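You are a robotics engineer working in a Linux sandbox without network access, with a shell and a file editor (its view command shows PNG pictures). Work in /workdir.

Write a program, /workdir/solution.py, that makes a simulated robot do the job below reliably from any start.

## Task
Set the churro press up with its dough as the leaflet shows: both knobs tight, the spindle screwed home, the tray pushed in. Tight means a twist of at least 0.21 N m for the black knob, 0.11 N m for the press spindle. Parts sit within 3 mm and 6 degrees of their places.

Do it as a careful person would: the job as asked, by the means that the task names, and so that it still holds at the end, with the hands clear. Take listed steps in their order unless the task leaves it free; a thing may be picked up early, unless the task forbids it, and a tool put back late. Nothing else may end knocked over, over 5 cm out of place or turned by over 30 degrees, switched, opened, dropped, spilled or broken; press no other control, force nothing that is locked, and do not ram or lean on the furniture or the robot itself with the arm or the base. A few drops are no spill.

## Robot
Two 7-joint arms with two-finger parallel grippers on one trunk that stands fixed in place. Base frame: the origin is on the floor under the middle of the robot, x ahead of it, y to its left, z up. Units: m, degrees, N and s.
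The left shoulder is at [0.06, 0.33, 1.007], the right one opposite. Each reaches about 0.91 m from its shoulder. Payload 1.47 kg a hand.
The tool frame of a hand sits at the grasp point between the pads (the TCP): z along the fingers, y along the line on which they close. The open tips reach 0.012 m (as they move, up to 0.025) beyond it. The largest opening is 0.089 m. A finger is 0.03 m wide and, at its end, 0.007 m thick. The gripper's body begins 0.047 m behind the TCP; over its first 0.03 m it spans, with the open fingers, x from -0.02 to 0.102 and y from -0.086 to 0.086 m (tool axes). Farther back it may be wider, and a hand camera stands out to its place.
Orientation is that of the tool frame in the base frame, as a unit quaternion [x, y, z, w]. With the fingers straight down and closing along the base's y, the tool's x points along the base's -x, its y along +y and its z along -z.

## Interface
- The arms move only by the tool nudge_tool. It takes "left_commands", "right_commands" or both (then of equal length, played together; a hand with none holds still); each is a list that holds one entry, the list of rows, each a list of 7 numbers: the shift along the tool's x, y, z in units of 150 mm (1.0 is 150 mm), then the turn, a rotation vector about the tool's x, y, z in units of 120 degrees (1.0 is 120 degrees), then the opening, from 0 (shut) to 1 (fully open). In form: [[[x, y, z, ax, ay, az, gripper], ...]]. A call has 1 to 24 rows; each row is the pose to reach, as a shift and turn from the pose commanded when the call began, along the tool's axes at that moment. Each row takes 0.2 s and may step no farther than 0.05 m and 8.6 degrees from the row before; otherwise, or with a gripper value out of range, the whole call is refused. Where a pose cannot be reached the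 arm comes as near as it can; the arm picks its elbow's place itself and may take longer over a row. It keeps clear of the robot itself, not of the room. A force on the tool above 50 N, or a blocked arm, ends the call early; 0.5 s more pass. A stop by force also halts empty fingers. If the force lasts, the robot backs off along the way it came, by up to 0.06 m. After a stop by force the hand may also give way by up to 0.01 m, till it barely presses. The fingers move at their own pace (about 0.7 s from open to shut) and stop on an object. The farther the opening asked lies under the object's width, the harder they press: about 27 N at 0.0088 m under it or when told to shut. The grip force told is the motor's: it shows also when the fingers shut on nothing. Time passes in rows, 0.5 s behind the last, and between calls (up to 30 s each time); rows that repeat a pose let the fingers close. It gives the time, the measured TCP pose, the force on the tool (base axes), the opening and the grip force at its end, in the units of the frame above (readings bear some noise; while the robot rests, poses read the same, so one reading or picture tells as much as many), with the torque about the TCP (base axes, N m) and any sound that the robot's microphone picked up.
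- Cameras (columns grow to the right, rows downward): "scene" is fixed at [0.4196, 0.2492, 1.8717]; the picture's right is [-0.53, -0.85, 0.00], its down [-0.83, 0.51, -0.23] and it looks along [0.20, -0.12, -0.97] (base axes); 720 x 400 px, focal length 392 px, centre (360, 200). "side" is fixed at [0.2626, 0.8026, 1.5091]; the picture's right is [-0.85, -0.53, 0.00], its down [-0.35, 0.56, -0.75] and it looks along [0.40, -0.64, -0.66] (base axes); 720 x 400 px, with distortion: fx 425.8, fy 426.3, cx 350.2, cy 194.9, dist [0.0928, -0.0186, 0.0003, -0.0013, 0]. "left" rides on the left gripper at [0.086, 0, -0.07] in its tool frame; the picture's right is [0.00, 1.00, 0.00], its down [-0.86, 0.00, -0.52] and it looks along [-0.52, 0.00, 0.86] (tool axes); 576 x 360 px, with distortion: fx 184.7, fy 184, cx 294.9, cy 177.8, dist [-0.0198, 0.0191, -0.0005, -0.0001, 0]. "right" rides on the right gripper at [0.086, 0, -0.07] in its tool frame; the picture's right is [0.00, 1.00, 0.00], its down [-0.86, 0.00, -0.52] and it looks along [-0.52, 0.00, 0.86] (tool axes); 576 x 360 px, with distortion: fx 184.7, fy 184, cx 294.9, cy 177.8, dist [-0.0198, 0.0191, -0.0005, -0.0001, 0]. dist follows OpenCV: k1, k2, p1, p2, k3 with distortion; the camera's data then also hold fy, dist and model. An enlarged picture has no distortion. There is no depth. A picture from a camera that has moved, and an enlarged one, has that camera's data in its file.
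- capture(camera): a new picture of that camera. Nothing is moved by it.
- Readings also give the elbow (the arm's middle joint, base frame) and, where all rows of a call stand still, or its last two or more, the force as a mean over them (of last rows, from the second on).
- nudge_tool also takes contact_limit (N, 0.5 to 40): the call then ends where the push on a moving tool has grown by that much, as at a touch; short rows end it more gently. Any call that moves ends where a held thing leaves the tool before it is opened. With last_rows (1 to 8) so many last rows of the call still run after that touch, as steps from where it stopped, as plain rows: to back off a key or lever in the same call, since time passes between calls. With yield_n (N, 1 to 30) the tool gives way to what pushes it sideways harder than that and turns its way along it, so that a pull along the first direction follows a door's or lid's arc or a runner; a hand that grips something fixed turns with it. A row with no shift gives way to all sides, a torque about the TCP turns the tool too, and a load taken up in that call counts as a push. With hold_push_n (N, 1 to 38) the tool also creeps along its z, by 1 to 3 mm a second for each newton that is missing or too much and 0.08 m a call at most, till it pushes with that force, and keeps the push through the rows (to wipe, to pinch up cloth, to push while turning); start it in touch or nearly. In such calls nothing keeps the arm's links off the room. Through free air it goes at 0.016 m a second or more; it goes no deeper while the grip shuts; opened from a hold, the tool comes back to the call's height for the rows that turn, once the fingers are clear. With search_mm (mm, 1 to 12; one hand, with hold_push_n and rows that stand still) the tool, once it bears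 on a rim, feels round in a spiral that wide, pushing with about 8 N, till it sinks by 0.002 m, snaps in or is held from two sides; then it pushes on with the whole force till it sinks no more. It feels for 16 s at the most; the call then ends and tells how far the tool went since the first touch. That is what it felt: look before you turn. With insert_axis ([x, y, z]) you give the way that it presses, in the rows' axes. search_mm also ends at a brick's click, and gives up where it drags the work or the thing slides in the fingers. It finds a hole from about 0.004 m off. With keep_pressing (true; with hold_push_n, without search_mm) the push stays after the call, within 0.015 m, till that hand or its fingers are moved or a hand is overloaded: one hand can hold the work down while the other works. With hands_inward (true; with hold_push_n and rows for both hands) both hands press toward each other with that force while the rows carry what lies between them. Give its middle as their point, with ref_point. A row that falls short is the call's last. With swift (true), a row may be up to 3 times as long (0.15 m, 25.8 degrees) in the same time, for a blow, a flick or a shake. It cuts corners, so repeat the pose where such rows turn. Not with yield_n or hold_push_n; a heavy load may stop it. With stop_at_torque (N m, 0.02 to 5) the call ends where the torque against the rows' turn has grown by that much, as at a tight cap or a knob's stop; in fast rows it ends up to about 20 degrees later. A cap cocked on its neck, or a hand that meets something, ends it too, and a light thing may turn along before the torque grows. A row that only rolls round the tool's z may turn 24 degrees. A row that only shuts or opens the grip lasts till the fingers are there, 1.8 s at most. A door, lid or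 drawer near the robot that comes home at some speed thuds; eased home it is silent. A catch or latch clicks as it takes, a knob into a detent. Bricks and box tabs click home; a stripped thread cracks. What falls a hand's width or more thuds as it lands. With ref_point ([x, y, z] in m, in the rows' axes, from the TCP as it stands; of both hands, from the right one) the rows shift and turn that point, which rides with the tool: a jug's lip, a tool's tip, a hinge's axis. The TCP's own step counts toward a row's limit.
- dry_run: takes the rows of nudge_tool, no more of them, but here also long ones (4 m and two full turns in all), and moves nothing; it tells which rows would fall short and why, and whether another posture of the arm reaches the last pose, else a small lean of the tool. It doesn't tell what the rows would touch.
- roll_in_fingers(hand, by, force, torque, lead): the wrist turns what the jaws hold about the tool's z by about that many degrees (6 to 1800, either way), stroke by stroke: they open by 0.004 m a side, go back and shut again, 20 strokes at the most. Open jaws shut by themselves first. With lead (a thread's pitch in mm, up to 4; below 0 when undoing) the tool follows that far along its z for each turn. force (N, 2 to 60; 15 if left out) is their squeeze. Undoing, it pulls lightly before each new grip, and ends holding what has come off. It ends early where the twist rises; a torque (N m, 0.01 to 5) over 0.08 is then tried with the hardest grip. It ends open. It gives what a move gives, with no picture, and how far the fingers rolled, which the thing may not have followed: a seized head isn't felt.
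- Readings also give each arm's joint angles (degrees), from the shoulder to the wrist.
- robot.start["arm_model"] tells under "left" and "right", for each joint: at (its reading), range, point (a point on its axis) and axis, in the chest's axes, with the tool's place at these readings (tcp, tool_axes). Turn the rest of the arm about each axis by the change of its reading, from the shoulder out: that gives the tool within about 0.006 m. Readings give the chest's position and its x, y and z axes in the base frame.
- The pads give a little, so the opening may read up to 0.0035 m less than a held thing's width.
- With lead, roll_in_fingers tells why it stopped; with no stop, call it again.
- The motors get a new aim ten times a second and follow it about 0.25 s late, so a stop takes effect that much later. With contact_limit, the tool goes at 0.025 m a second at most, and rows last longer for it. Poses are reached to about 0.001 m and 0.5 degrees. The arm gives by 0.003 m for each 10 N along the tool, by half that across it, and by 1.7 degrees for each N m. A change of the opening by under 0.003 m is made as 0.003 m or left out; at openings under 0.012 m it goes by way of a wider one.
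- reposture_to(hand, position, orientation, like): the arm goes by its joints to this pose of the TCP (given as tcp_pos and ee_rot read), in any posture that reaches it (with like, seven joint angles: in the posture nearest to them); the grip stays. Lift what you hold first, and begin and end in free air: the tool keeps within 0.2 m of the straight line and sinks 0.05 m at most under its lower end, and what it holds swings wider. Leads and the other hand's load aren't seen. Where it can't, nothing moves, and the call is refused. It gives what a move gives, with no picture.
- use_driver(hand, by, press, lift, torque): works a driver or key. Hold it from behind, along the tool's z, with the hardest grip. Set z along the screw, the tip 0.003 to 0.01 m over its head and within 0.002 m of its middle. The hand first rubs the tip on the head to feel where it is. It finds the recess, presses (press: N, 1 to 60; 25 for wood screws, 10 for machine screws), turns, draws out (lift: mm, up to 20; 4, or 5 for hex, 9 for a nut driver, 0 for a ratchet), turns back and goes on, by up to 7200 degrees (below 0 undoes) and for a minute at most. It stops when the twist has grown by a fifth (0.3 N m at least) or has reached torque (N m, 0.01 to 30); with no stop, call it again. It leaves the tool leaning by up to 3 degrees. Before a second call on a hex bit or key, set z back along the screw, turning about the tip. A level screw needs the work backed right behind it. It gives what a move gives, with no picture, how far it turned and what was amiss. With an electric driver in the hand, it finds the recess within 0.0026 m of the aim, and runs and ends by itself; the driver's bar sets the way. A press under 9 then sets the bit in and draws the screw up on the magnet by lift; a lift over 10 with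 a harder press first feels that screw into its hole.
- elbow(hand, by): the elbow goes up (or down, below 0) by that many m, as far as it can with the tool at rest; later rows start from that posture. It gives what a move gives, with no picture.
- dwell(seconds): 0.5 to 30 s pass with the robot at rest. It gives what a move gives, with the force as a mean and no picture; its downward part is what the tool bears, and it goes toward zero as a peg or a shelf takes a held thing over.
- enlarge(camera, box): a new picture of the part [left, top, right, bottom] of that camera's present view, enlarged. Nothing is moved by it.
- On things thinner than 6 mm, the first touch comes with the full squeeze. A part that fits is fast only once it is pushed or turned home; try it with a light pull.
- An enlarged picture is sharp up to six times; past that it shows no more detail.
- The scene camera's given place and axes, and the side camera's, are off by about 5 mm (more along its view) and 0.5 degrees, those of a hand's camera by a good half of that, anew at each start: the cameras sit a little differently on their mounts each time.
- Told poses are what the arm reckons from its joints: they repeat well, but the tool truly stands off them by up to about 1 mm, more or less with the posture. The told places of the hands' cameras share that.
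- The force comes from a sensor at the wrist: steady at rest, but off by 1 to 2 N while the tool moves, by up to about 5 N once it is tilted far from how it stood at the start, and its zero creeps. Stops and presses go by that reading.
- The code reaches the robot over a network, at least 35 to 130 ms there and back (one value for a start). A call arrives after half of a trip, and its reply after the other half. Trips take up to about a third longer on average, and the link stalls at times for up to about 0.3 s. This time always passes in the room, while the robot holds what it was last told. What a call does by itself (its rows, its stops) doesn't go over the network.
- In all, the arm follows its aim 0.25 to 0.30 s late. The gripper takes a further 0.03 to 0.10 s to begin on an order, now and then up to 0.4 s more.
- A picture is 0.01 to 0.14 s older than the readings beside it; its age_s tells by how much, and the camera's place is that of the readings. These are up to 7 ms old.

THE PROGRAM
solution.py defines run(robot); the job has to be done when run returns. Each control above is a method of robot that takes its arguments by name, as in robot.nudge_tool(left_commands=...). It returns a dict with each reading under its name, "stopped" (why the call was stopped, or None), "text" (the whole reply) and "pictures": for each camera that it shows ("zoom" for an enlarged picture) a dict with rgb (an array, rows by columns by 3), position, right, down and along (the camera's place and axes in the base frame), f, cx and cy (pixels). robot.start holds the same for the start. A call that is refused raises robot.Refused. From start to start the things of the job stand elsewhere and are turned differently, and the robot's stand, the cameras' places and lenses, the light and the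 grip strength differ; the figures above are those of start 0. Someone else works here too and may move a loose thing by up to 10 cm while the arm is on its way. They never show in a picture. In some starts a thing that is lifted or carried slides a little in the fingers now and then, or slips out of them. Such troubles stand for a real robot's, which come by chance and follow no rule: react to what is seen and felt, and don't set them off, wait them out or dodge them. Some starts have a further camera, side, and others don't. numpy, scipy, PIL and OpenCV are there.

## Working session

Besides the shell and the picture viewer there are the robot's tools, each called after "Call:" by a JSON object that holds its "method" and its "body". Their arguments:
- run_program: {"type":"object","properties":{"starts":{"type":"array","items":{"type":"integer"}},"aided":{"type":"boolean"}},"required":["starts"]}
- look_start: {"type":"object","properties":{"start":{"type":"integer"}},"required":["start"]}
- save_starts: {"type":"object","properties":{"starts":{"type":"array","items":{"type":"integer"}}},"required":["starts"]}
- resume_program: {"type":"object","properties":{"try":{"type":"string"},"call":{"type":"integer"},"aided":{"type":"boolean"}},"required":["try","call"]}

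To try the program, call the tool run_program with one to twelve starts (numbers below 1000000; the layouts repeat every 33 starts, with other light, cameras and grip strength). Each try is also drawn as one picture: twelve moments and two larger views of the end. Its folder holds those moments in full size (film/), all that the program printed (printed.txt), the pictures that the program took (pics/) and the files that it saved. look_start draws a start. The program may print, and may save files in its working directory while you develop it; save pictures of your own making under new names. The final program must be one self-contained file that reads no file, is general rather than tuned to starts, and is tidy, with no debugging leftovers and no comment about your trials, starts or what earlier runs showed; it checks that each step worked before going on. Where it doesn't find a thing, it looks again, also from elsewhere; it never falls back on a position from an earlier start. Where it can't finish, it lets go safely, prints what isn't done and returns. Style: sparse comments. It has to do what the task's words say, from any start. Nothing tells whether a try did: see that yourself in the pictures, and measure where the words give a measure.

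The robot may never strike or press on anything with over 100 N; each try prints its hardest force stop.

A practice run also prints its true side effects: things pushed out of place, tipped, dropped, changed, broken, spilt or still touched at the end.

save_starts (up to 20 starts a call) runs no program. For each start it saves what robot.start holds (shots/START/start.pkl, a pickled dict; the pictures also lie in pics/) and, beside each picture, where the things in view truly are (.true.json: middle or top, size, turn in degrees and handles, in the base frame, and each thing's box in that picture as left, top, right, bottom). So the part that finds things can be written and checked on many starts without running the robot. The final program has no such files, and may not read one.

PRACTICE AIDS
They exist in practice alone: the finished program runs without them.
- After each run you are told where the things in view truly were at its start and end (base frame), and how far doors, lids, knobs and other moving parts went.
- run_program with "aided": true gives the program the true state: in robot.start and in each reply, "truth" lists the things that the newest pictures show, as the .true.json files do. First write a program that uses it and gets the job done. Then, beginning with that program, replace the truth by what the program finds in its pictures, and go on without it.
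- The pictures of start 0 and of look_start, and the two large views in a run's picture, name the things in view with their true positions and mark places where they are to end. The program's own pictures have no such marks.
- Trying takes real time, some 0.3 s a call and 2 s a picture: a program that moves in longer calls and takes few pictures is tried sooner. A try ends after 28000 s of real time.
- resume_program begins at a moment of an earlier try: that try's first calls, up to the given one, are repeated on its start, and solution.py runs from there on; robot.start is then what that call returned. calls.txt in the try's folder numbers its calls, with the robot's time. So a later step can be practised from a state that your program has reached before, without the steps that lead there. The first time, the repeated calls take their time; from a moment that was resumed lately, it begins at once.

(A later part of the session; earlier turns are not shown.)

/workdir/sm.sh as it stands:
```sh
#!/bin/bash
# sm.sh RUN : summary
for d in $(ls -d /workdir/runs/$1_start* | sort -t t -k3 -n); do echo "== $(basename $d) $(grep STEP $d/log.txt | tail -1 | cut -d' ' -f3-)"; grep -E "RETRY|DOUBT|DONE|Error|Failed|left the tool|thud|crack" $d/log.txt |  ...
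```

Call:
{"method": "run_program", "body": {"starts": [1,2,3,4,5,6,7,8,9,10,11,12], "aided": true}}

```text
start 1: the program ran to its end; ended at 2206 s after 1604 calls; force stops 0; side effects: none; picture: runs/027_start1/film.png
truly, at the start (base frame, m): press stand middle [0.655, 0.079, 0.84], turned -89.0 degrees; star die middle [0.739, 0.473, 0.771], turned -82.0 degrees; barrel seal middle [0.591, 0.555, 0.742], turned -57.0 degrees; press barrel middle [0.71, 0.228, 0.79], turned -110.0 degrees; chilled dough middle [0.643, -0.315, 0.773], turned -123.0 degrees; press piston middle [0.569, 0.423, 0.755], turned -67.0 degrees; press yoke middle [0.792, -0.14, 0.753], turned -86.0 degrees; catch tray middle [0.64, -0.089, 0.75], turned -86.0 degrees; black knob middle [0.689, -0.214, 0.751], turned -117.0 degrees; black knob middle [0.538, -0.2, 0.751], turned -85.0 degrees; press spindle middle [0.753, 0.374, 0.796], turned -82.0 degrees; dough dish middle [0.643, -0.315, 0.743], turned -123.0 degrees
truly, at the end (base frame, m): press stand middle [0.655, 0.079, 0.84], turned -90.0 degrees; star die middle [0.68, 0.079, 0.811], turned -91.0 degrees; barrel seal middle [0.68, 0.08, 0.817], turned -72.0 degrees; press barrel middle [0.68, 0.08, 0.87], turned -94.0 degrees; chilled dough middle [0.679, 0.079, 0.857], turned -93.0 degrees; press piston middle [0.68, 0.08, 0.901], turned -103.0 degrees; press yoke middle [0.679, 0.08, 0.933], turned -90.0 degrees; catch tray middle [0.651, 0.079, 0.764], turned -90.0 degrees; black knob middle [0.68, 0.141, 0.942], turned -127.0 degrees; black knob middle [0.681, 0.017, 0.942], turned -69.0 degrees; press spindle middle [0.68, 0.079, 0.97], turned -72.0 degrees; dough dish middle [0.643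, -0.315, 0.743], turned -123.0 degrees; parts block middle [0.746, 0.424, 0.755], turned -82.0 degrees
Starting over on this step: the seal is not where it was.

start 2: the program ran to its end; ended at 5693 s after 5044 calls; force stops 0; side effects: none; picture: runs/027_start2/film.png
truly, at the start (base frame, m): press stand middle [0.656, 0.078, 0.84], turned -84.0 degrees; star die middle [0.834, 0.429, 0.771], turned -104.0 degrees; barrel seal middle [0.689, 0.536, 0.742], turned -58.0 degrees; press barrel middle [0.62, 0.275, 0.79], turned -69.0 degrees; chilled dough middle [0.607, -0.294, 0.773], turned -99.0 degrees; press piston middle [0.7, 0.412, 0.755], turned -92.0 degrees; press yoke middle [0.74, -0.238, 0.753], turned -81.0 degrees; catch tray middle [0.619, -0.089, 0.75], turned -93.0 degrees; black knob middle [0.576, -0.195, 0.751], turned -62.0 degrees; black knob middle [0.659, -0.176, 0.751], turned -98.0 degrees; press spindle middle [0.809, 0.332, 0.796], turned -104.0 degrees
truly, at the end (base frame, m): press stand middle [0.655, 0.077, 0.84], turned -84.0 degrees; star die middle [0.68, 0.08, 0.811], turned -83.0 degrees; barrel seal middle [0.68, 0.079, 0.817], turned -82.0 degrees; press barrel middle [0.68, 0.08, 0.87], turned -58.0 degrees; chilled dough middle [0.681, 0.079, 0.857], turned -68.0 degrees; press piston middle [0.68, 0.081, 0.901], turned -126.0 degrees; press yoke middle [0.679, 0.08, 0.933], turned -84.0 degrees; catch tray middle [0.619, -0.089, 0.75], turned -93.0 degrees; black knob middle [0.673, 0.141, 0.942], turned -56.0 degrees; black knob middle [0.686, 0.018, 0.942], turned -122.0 degrees; press spindle middle [0.809, 0.332, 0.796], turned -104.0 degrees; dough dish middle [0.607, -0.294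, 0.743], turned -99.0 degrees
Starting over on this step: the knob does not follow the fingers.
Starting over on this step: the knob does not follow the fingers.
Starting over on this step: the knob does not follow the fingers.
Starting over on this step: the knob does not follow the fingers.
Starting over on this step: the knob does not follow the fingers.

start 3: the program ran to its end; ended at 2159 s after 1470 calls; force stops 0; side effects: none; picture: runs/027_start3/film.png
truly, at the start (base frame, m): press stand middle [0.663, 0.096, 0.84], turned -94.0 degrees; star die middle [0.744, 0.372, 0.771], turned -72.0 degrees; barrel seal middle [0.571, 0.476, 0.742], turned -78.0 degrees; press barrel middle [0.575, 0.327, 0.79], turned -112.0 degrees; chilled dough middle [0.584, -0.279, 0.773], turned -56.0 degrees; press piston middle [0.647, 0.429, 0.755], turned -113.0 degrees; press yoke middle [0.739, -0.223, 0.753], turned -118.0 degrees; catch tray middle [0.702, -0.08, 0.75], turned -85.0 degrees; black knob middle [0.55, -0.125, 0.751], turned -82.0 degrees; black knob middle [0.63, -0.176, 0.751], turned -94.0 degrees; press spindle middle [0.775, 0.277, 0.796], turned -72.0 degrees; dough dish middle [0.584, -0.279, 0.743], turned -56.0 degrees
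truly, at the end (base frame, m): press stand middle [0.663, 0.096, 0.84], turned -94.0 degrees; star die middle [0.689, 0.094, 0.811], turned -82.0 degrees; barrel seal middle [0.689, 0.093, 0.817], turned -91.0 degrees; press barrel middle [0.689, 0.094, 0.87], turned -117.0 degrees; chilled dough middle [0.689, 0.095, 0.857], turned -21.0 degrees; press piston middle [0.688, 0.095, 0.901], turned -143.0 degrees; press yoke middle [0.688, 0.095, 0.933], turned -94.0 degrees; catch tray middle [0.659, 0.096, 0.764], turned -94.0 degrees; black knob middle [0.684, 0.032, 0.942], turned -66.0 degrees; black knob middle [0.693, 0.156, 0.942], turned -122.0 degrees; press spindle middle [0.688, 0.095, 0.97], turned -72.0 degrees; dough dish middle [0.584, -0.279, 0.743], turned -56.0 degrees
Starting over on this step: the left hand did not get there (stopped in row 4 (left hand): the held thing left the tool; the commanded pose is now the measured one).
Starting over on this step: the seal is not in the fingers as it was.

start 4: the program ran to its end; ended at 2278 s after 1721 calls; force stops 0; side effects: none; picture: runs/027_start4/film.png
truly, at the start (base frame, m): press stand middle [0.686, 0.117, 0.84], turned -117.0 degrees; star die middle [0.759, 0.487, 0.771], turned -102.0 degrees; barrel seal middle [0.546, 0.417, 0.742], turned -93.0 degrees; press barrel middle [0.622, 0.287, 0.79], turned -77.0 degrees; chilled dough middle [0.677, -0.293, 0.773], turned -114.0 degrees; press piston middle [0.646, 0.412, 0.755], turned -71.0 degrees; press yoke middle [0.794, -0.205, 0.753], turned -75.0 degrees; catch tray middle [0.64, -0.083, 0.75], turned -98.0 degrees; black knob middle [0.583, -0.199, 0.751], turned -72.0 degrees; black knob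 middle [0.695, -0.179, 0.751], turned -97.0 degrees; press spindle middle [0.737, 0.39, 0.796], turned -102.0 degrees; dough dish middle [0.677, -0.293, 0.743], turned -114.0 degrees
truly, at the end (base frame, m): press stand middle [0.686, 0.117, 0.84], turned -117.0 degrees; star die middle [0.708, 0.106, 0.811], turned -122.0 degrees; barrel seal middle [0.709, 0.107, 0.817], turned -120.0 degrees; press barrel middle [0.708, 0.105, 0.87], turned -99.0 degrees; chilled dough middle [0.708, 0.105, 0.857], turned -90.0 degrees; press piston middle [0.708, 0.106, 0.901], turned -97.0 degrees; press yoke middle [0.708, 0.106, 0.933], turned -117.0 degrees; catch tray middle [0.682, 0.118, 0.764], turned -117.0 degrees; black knob middle [0.736, 0.161, 0.942], turned -69.0 degrees; black knob middle [0.68, 0.05, 0.942], turned -128.0 degrees; press spindle middle [0.708, 0.105, 0.97], turned -109.0 degrees; dough dish middle [0.677, -0.293, 0.743], turned -114.0 degrees; parts block middle [0.748, 0.438, 0.755], turned -102.0 degrees
Starting over on this step: the left hand did not get there (stopped in row 5 (left hand): the held thing left the tool; the commanded pose is now the measured one).

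start 5: the program ran to its end; ended at 4554 s after 3786 calls; force stops 0; side effects: none; picture: runs/027_start5/film.png
truly, at the start (base frame, m): press stand middle [0.64, 0.111, 0.84], turned -65.0 degrees; star die middle [0.687, 0.482, 0.771], turned -56.0 degrees; barrel seal middle [0.568, 0.49, 0.742], turned -95.0 degrees; press barrel middle [0.563, 0.316, 0.79], turned -102.0 degrees; chilled dough middle [0.691, -0.327, 0.773], turned -111.0 degrees; press piston middle [0.543, 0.399, 0.755], turned -90.0 degrees; press yoke middle [0.797, -0.142, 0.753], turned -95.0 degrees; catch tray middle [0.643, -0.094, 0.75], turned -79.0 degrees; black knob middle [0.574, -0.203, 0.751], turned -68.0 degrees; black knob middle [0.644, -0.196, 0.751], turned -94.0 degrees; press spindle middle [0.742, 0.399, 0.796], turned -56.0 degrees; dough dish middle [0.691, -0.327, 0.743], turned -111.0 degrees
truly, at the end (base frame, m): press stand middle [0.64, 0.111, 0.84], turned -65.0 degrees; star die middle [0.663, 0.121, 0.811], turned -47.0 degrees; barrel seal middle [0.663, 0.121, 0.817], turned -105.0 degrees; press barrel middle [0.663, 0.121, 0.87], turned -77.0 degrees; chilled dough middle [0.664, 0.119, 0.857], turned -72.0 degrees; press piston middle [0.662, 0.121, 0.901], turned -123.0 degrees; press yoke middle [0.663, 0.121, 0.933], turned -65.0 degrees; catch tray middle [0.636, 0.109, 0.764], turned -66.0 degrees; black knob middle [0.637, 0.177, 0.942], turned -54.0 degrees; black knob middle [0.688, 0.065, 0.942], turned -83.0 degrees; press spindle middle [0.663, 0.121, 0.97], turned -72.0 degrees; parts block middle [0.714, 0.441, 0.755], turned -56.0 degrees; dough dish middle [0.691, -0.327, 0.743], turned -111.0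 degrees
Starting over on this step: the knob does not follow the fingers.

start 6: the program ran to its end; ended at 348 s after 258 calls; force stops 0; side effects: none; picture: runs/027_start6/film.png
truly, at the start (base frame, m): press stand middle [0.7, 0.09, 0.84], turned -103.0 degrees; star die middle [0.728, 0.486, 0.771], turned -110.0 degrees; barrel seal middle [0.561, 0.457, 0.742], turned -119.0 degrees; press barrel middle [0.668, 0.267, 0.79], turned -103.0 degrees; chilled dough middle [0.595, -0.319, 0.773], turned -107.0 degrees; press piston middle [0.566, 0.314, 0.755], turned -98.0 degrees; press yoke middle [0.738, -0.253, 0.753], turned -113.0 degrees; catch tray middle [0.756, -0.105, 0.75], turned -83.0 degrees; black knob middle [0.571, -0.103, 0.751], turned -79.0 degrees; black knob middle [0.579, -0.177, 0.751], turned -85.0 degrees; press spindle middle [0.693, 0.392, 0.796], turned -110.0 degrees; parts block middle [0.71, 0.439, 0.755], turned -110.0 degrees
truly, at the end (base frame, m): press stand middle [0.7, 0.09, 0.84], turned -103.0 degrees; star die middle [0.724, 0.084, 0.811], turned -103.0 degrees; barrel seal middle [0.724, 0.083, 0.817], turned -148.0 degrees; press barrel middle [0.724, 0.084, 0.87], turned -111.0 degrees; chilled dough middle [0.725, 0.086, 0.857], turned -69.0 degrees; press piston middle [0.724, 0.084, 0.901], turned -119.0 degrees; press yoke middle [0.724, 0.084, 0.933], turned -103.0 degrees; catch tray middle [0.756, -0.105, 0.75], turned -83.0 degrees; black knob middle [0.571, -0.103, 0.751], turned -79.0 degrees; black knob middle [0.648, -0.187, 0.751], turned -91.0 degrees; press spindle middle [0.693, 0.392, 0.796], turned -110.0 degrees; dough dish middle [0.595, -0.319, 0.743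], turned -107.0 degrees; parts block middle [0.71, 0.439, 0.755], turned -110.0 degrees
Starting over on this step: the right hand did not get there (stopped in row 9 (right hand): the held thing left the tool; the commanded pose is now the measured one).
Starting over on this step: the knob is not where it was.
Starting over on this step: the knob is not where it was.
Starting over on this step: the knob is not where it was.

start 7: the program ran to its end; ended at 1593 s after 1077 calls; force stops 0; side effects: none; picture: runs/027_start7/film.png
truly, at the start (base frame, m): press stand middle [0.707, 0.13, 0.84], turned -98.0 degrees; star die middle [0.679, 0.464, 0.771], turned -77.0 degrees; barrel seal middle [0.68, 0.563, 0.742], turned -90.0 degrees; press barrel middle [0.563, 0.29, 0.79], turned -78.0 degrees; chilled dough middle [0.622, -0.292, 0.773], turned -88.0 degrees; press piston middle [0.584, 0.414, 0.755], turned -93.0 degrees; press yoke middle [0.745, -0.266, 0.753], turned -58.0 degrees; catch tray middle [0.683, -0.057, 0.75], turned -94.0 degrees; black knob middle [0.56, -0.15, 0.751], turned -129.0 degrees; black knob middle [0.564, -0.211, 0.751], turned -91.0 degrees; press spindle middle [0.702, 0.367, 0.796], turned -77.0 degrees; dough dish middle [0.622, -0.292, 0.743], turned -88.0 degrees; parts block middle [0.69, 0.415, 0.755], turned -77.0 degrees
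truly, at the end (base frame, m): press stand middle [0.707, 0.13, 0.84], turned -98.0 degrees; star die middle [0.732, 0.126, 0.811], turned -94.0 degrees; barrel seal middle [0.732, 0.126, 0.817], turned 179.0 degrees; press barrel middle [0.732, 0.127, 0.87], turned -80.0 degrees; chilled dough middle [0.732, 0.129, 0.857], turned -64.0 degrees; press piston middle [0.733, 0.128, 0.901], turned -123.0 degrees; press yoke middle [0.731, 0.127, 0.933], turned -98.0 degrees; catch tray middle [0.703, 0.131, 0.764], turned -98.0 degrees; black knob middle [0.74, 0.188, 0.942], turned 176.0 degrees; black knob middle [0.723, 0.065, 0.942], turned -65.0 degrees; press spindle middle [0.732, 0.127, 0.97], turned -70.0 degrees; dough dish middle [0.622, -0.292, 0.743], turned -88.0 degrees; parts block middle [0.69, 0.415, 0.755], turned -77.0 degrees

start 8: the program ran to its end; ended at 3110 s after 2312 calls; force stops 0; side effects: none; picture: runs/027_start8/film.png
truly, at the start (base frame, m): press stand middle [0.68, 0.145, 0.84], turned -86.0 degrees; star die middle [0.71, 0.479, 0.771], turned -80.0 degrees; barrel seal middle [0.621, 0.495, 0.742], turned -89.0 degrees; press barrel middle [0.602, 0.317, 0.79], turned -102.0 degrees; chilled dough middle [0.602, -0.303, 0.773], turned -99.0 degrees; press piston middle [0.615, 0.398, 0.755], turned -95.0 degrees; press yoke middle [0.717, -0.233, 0.753], turned -74.0 degrees; catch tray middle [0.63, -0.051, 0.75], turned -81.0 degrees; black knob middle [0.547, -0.203, 0.751], turned -79.0 degrees; black knob middle [0.612, -0.139, 0.751], turned -106.0 degrees; press spindle middle [0.728, 0.381, 0.796], turned -80.0 degrees; dough dish middle [0.602, -0.303, 0.743], turned -99.0 degrees
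truly, at the end (base frame, m): press stand middle [0.68, 0.145, 0.84], turned -86.0 degrees; star die middle [0.705, 0.146, 0.811], turned -86.0 degrees; barrel seal middle [0.705, 0.145, 0.817], turned -108.0 degrees; press barrel middle [0.705, 0.146, 0.87], turned -98.0 degrees; chilled dough middle [0.707, 0.144, 0.857], turned -58.0 degrees; press piston middle [0.705, 0.146, 0.901], turned -118.0 degrees; press yoke middle [0.704, 0.147, 0.933], turned -86.0 degrees; catch tray middle [0.676, 0.144, 0.764], turned -87.0 degrees; black knob middle [0.709, 0.085, 0.942], turned -66.0 degrees; black knob middle [0.701, 0.208, 0.942], turned -180.0 degrees; press spindle middle [0.704, 0.147, 0.97], turned -69.0 degrees; dough dish middle [0.602, -0.304, 0.743], turned -99.0 degrees; parts block middle [0.719, 0.43, 0.755], turned -80.0 degrees
Starting over on this step: the knob is not where it was.
Starting over on this step: the knob is not where it was.
Starting over on this step: the knob is not where it was.

start 9: the program ran to its end; ended at 5848 s after 4987 calls; force stops 0; side effects: none; picture: runs/027_start9/film.png
truly, at the start (base frame, m): press stand middle [0.712, 0.12, 0.84], turned -72.0 degrees; star die middle [0.734, 0.462, 0.771], turned -99.0 degrees; barrel seal middle [0.618, 0.476, 0.742], turned -105.0 degrees; press barrel middle [0.559, 0.198, 0.79], turned -82.0 degrees; chilled dough middle [0.66, -0.327, 0.773], turned -83.0 degrees; press piston middle [0.563, 0.299, 0.755], turned -75.0 degrees; press yoke middle [0.794, -0.215, 0.753], turned -120.0 degrees; catch tray middle [0.716, -0.068, 0.75], turned -88.0 degrees; black knob middle [0.55, -0.121, 0.751], turned -77.0 degrees; black knob middle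 [0.699, -0.21, 0.751], turned -94.0 degrees; press spindle middle [0.718, 0.364, 0.796], turned -99.0 degrees
truly, at the end (base frame, m): press stand middle [0.711, 0.119, 0.84], turned -73.0 degrees; star die middle [0.735, 0.126, 0.811], turned -77.0 degrees; barrel seal middle [0.735, 0.126, 0.817], turned -117.0 degrees; press barrel middle [0.735, 0.127, 0.87], turned -49.0 degrees; chilled dough middle [0.736, 0.127, 0.857], turned -46.0 degrees; press piston middle [0.735, 0.128, 0.901], turned -90.0 degrees; press yoke middle [0.735, 0.126, 0.933], turned -73.0 degrees; catch tray middle [0.707, 0.119, 0.764], turned -72.0 degrees; black knob middle [0.754, 0.067, 0.942], turned -69.0 degrees; black knob middle [0.717, 0.186, 0.942], turned -62.0 degrees; press spindle middle [0.735, 0.126, 0.97], turned -116.0 degrees; dough dish middle [0.66, -0.327, 0.743], turned -83.0 degrees; parts block middle [0.726, 0.413, 0.755], turned -99.0 degrees
Starting over on this step: the left hand did not get there (stopped in row 4 (left hand): the held thing left the tool; the commanded pose is now the measured one).
Starting over on this step: the knob does not go into its place.
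Starting over on this step: the knob does not follow the fingers.

start 10: the program ran to its end; ended at 161 s after 119 calls; force stops 0; side effects: none; picture: runs/027_start10/film.png
truly, at the start (base frame, m): press stand middle [0.655, 0.106, 0.84], turned -65.0 degrees; star die middle [0.723, 0.389, 0.771], turned -105.0 degrees; barrel seal middle [0.679, 0.528, 0.742], turned -66.0 degrees; press barrel middle [0.568, 0.306, 0.79], turned -75.0 degrees; chilled dough middle [0.631, -0.275, 0.773], turned -120.0 degrees; press piston middle [0.576, 0.438, 0.755], turned -95.0 degrees; press yoke middle [0.755, -0.213, 0.753], turned -89.0 degrees; catch tray middle [0.623, -0.107, 0.75], turned -89.0 degrees; black knob middle [0.568, -0.181, 0.751], turned -92.0 degrees; black knob middle [0.618, -0.184, 0.751], turned -90.0 degrees; press spindle middle [0.697, 0.292, 0.796], turned -105.0 degrees; dough dish middle [0.631, -0.275, 0.743], turned -120.0 degrees
truly, at the end (base frame, m): press stand middle [0.655, 0.106, 0.84], turned -65.0 degrees; star die middle [0.678, 0.116, 0.811], turned -65.0 degrees; barrel seal middle [0.678, 0.116, 0.818], turned -63.0 degrees; press barrel middle [0.537, 0.211, 0.766], turned -21.0 degrees; chilled dough middle [0.631, -0.275, 0.773], turned -120.0 degrees; press piston middle [0.576, 0.438, 0.755], turned -95.0 degrees; press yoke middle [0.755, -0.213, 0.753], turned -89.0 degrees; catch tray middle [0.623, -0.107, 0.75], turned -89.0 degrees; black knob middle [0.568, -0.181, 0.751], turned -92.0 degrees; black knob middle [0.618, -0.184, 0.751], turned -90.0 degrees; press spindle middle [0.697, 0.291, 0.796], turned -105.0 degrees; parts block middle [0.71, 0.34, 0.755], turned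 -105.0 degrees; leaflet middle [0.937, 0.463, 0.873], turned -75.0 degrees; dough dish middle [0.631, -0.275, 0.743], turned -120.0 degrees
Starting over on this step: the seal is not in the fingers as it was.
Starting over on this step: the left hand did not get there (stopped in row 4 (left hand): the held thing left the tool; the commanded pose is now the measured one).

start 11: the program ran to its end; ended at 1779 s after 1191 calls; force stops 0; side effects: none; picture: runs/027_start11/film.png
truly, at the start (base frame, m): press stand middle [0.666, 0.117, 0.84], turned -124.0 degrees; star die middle [0.77, 0.464, 0.771], turned -122.0 degrees; barrel seal middle [0.616, 0.482, 0.742], turned -99.0 degrees; press barrel middle [0.612, 0.317, 0.79], turned -63.0 degrees; chilled dough middle [0.601, -0.337, 0.773], turned -116.0 degrees; press piston middle [0.624, 0.408, 0.755], turned -89.0 degrees; press yoke middle [0.81, -0.161, 0.753], turned -64.0 degrees; catch tray middle [0.616, -0.094, 0.75], turned -96.0 degrees; black knob middle [0.557, -0.184, 0.751], turned -74.0 degrees; black knob middle [0.642, -0.192, 0.751], turned -114.0 degrees; press spindle middle [0.717, 0.379, 0.796], turned -122.0 degrees; parts block middle [0.743, 0.421, 0.755], turned -122.0 degrees
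truly, at the end (base frame, m): press stand middle [0.665, 0.116, 0.84], turned -124.0 degrees; star die middle [0.687, 0.102, 0.811], turned -126.0 degrees; barrel seal middle [0.687, 0.103, 0.817], turned -131.0 degrees; press barrel middle [0.686, 0.102, 0.87], turned -97.0 degrees; chilled dough middle [0.688, 0.101, 0.857], turned -82.0 degrees; press piston middle [0.687, 0.102, 0.901], turned -121.0 degrees; press yoke middle [0.687, 0.103, 0.933], turned -124.0 degrees; catch tray middle [0.663, 0.119, 0.764], turned -124.0 degrees; black knob middle [0.721, 0.153, 0.942], turned -64.0 degrees; black knob middle [0.651, 0.051, 0.942], turned -132.0 degrees; press spindle middle [0.687, 0.103, 0.97], turned -118.0 degrees; dough dish middle [0.601, -0.337, 0.743], turned -116.0 degrees; parts block middle [0.743, 0.421, 0.755], turned -122.0 degrees
Starting over on this step: the left hand did not get there (stopped in row 4 (left hand): the held thing left the tool; the commanded pose is now the measured one).
Starting over on this step: the seal is not where it was.

start 12: the program ran to its end; ended at 2924 s after 2349 calls; force stops 0; side effects: none; picture: runs/027_start12/film.png
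truly, at the start (base frame, m): press stand middle [0.741, 0.089, 0.84], turned -82.0 degrees; star die middle [0.681, 0.397, 0.771], turned -94.0 degrees; barrel seal middle [0.669, 0.525, 0.742], turned -122.0 degrees; press barrel middle [0.565, 0.286, 0.79], turned -99.0 degrees; chilled dough middle [0.612, -0.333, 0.773], turned -106.0 degrees; press piston middle [0.544, 0.423, 0.755], turned -86.0 degrees; press yoke middle [0.768, -0.263, 0.753], turned -56.0 degrees; catch tray middle [0.717, -0.086, 0.75], turned -90.0 degrees; black knob middle [0.621, -0.238, 0.751], turned -123.0 degrees; black knob middle [0.553, -0.106, 0.751], turned -72.0 degrees; press spindle middle [0.674, 0.298, 0.796], turned -94.0 degrees; dough dish middle [0.612, -0.333, 0.743], turned -106.0 degrees; parts block middle [0.677, 0.347, 0.755], turned -94.0 degrees
truly, at the end (base frame, m): press stand middle [0.741, 0.089, 0.84], turned -82.0 degrees; star die middle [0.765, 0.093, 0.811], turned -87.0 degrees; barrel seal middle [0.765, 0.092, 0.817], turned -142.0 degrees; press barrel middle [0.765, 0.093, 0.87], turned -87.0 degrees; chilled dough middle [0.764, 0.094, 0.857], turned -70.0 degrees; press piston middle [0.766, 0.094, 0.901], turned -117.0 degrees; press yoke middle [0.765, 0.094, 0.933], turned -82.0 degrees; catch tray middle [0.736, 0.089, 0.764], turned -83.0 degrees; black knob middle [0.757, 0.154, 0.942], turned -125.0 degrees; black knob middle [0.774, 0.031, 0.942], turned -70.0 degrees; press spindle middle [0.765, 0.093, 0.97], turned -115.0 degrees; dough dish middle [0.613, -0.333, 0.743], turned -106.0 degrees; parts block middle [0.677, 0.347, 0.755], turned -94.0 degrees
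Starting over on this step: the dough is not in the fingers as it was.
Starting over on this step: the right hand did not get there (stopped in row 3 (right hand): the held thing left the tool; the commanded pose is now the measured one).
```

```bash
cd /workdir; ./sm.sh 027 120 9
```

```text
== 027_start1 12 push the tray in 2162.3 369.4
[51] RETRY the seal is not where it was
[1604] DONE
== 027_start2   log('STEP',i,name,job.left.state.get('clock'),job.right.state.get('clock')); job.persist(step); checkpoint(job,str(i))
[149] DOUBT dough
[967] nudge_tool l [692.  134.1 972.5] gap 0.0 17.3 {'stop_at_torque': 0.14} stopped in row 13 (left hand): the held thi
[972] RETRY the knob does not follow the fingers
[1777] RETRY the knob does not follow the fingers
[2369] RETRY the knob does not follow the fingers
[3903] RETRY the knob does not follow the fingers
[5041] RETRY the knob does not follow the fingers
    raise Failed("four attempts went wrong")
<run_path>.Failed: four attempts went wrong
== 027_start3 12 push the tray in 2112.4 405.7
[56] nudge_tool l [572.9 449.3 801.1] gap 0.0 22.0  stopped in row 4 (left hand): the held thing left the tool; the comm
[56] RETRY the left hand did not get there (stopped in row 4 (left hand): the held thing left the tool; the commanded po
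[71] RETRY the seal is not in the fingers as it was
[1470] DONE
== 027_start4 12 push the tray in 2235.9 358.3
[1567] nudge_tool l [738.7 389.  884.1] gap 0.0 21.9  stopped in row 5 (left hand): the held thing left the tool; the co
[1567] RETRY the left hand did not get there (stopped in row 5 (left hand): the held thing left the tool; the commanded 
[1721] DONE
== 027_start5 12 push the tray in 4513.0 349.8
[156] DOUBT dough
[1685] RETRY the knob does not follow the fingers
[3786] DONE
== 027_start6   log('STEP',i,name,job.left.state.get('clock'),job.right.state.get('clock')); job.persist(step); checkpoint(job,str(i))
[235] nudge_tool r [ 572.9 -176.5  999.5] gap 0.0 22.5  stopped in row 9 (right hand): the held thing left the tool; the
[235] RETRY the right hand did not get there (stopped in row 9 (right hand): the held thing left the tool; the commanded
[243] RETRY the knob is not where it was
[250] RETRY the knob is not where it was
[257] RETRY the knob is not where it was
    raise Failed("four attempts went wrong")
<run_path>.Failed: four attempts went wrong
== 027_start7 12 push the tray in 1549.3 363.4
[1077] DONE
== 027_start8 12 push the tray in 3066.3 421.7
[145] nudge_tool r [703.8 145.6 951.4] gap 34.0 0.2 {'contact_limit': 5} stopped in row 15 (right hand): the held thing 
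[150] DOUBT dough
[259] RETRY the knob is not where it was
[269] RETRY the knob is not where it was
[279] RETRY the knob is not where it was
[2312] DONE
== 027_start9 12 push the tray in 5803.9 429.6
[57] nudge_tool l [618.9 449.1 801.2] gap 0.0 20.2  stopped in row 4 (left hand): the held thing left the tool; the comm
[57] RETRY the left hand did not get there (stopped in row 4 (left hand): the held thing left the tool; the commanded po
[313] RETRY the knob does not go into its place
[3655] RETRY the knob does not follow the fingers
[4987] DONE
== 027_start10   log('STEP',i,name,job.left.state.get('clock'),job.right.state.get('clock')); job.persist(step); checkpoint(job,str(i))
[56] RETRY the seal is not in the fingers as it was
[106] nudge_tool l [564.4 306.1 967. ] gap 0.0 19.6  stopped in row 4 (left hand): the held thing left the tool; the com
[106] RETRY the left hand did not get there (stopped in row 4 (left hand): the held thing left the tool; the commanded p
    raise Failed(f"the {thing.shape.name} is not to be seen standing on the table")
<run_path>.Failed: the barrel is not to be seen standing on the table
== 027_start11 12 push the tray in 1735.7 377.4
[53] nudge_tool l [604.8 505.8 799.5] gap 0.0 20.4  stopped in row 4 (left hand): the held thing left the tool; the comm
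[53] RETRY the left hand did not get there (stopped in row 4 (left hand): the held thing left the tool; the commanded po
[62] RETRY the seal is not where it was
[172] DOUBT dough
[1191] DONE
== 027_start12 12 push the tray in 2880.1 414.4
[142] RETRY the dough is not in the fingers as it was
[157] nudge_tool r [ 608.6 -333.2  830.3] gap 35.9 0.1  stopped in row 3 (right hand): the held thing left the tool; the
[157] RETRY the right hand did not get there (stopped in row 3 (right hand): the held thing left the tool; the commanded
[2349] DONE
```

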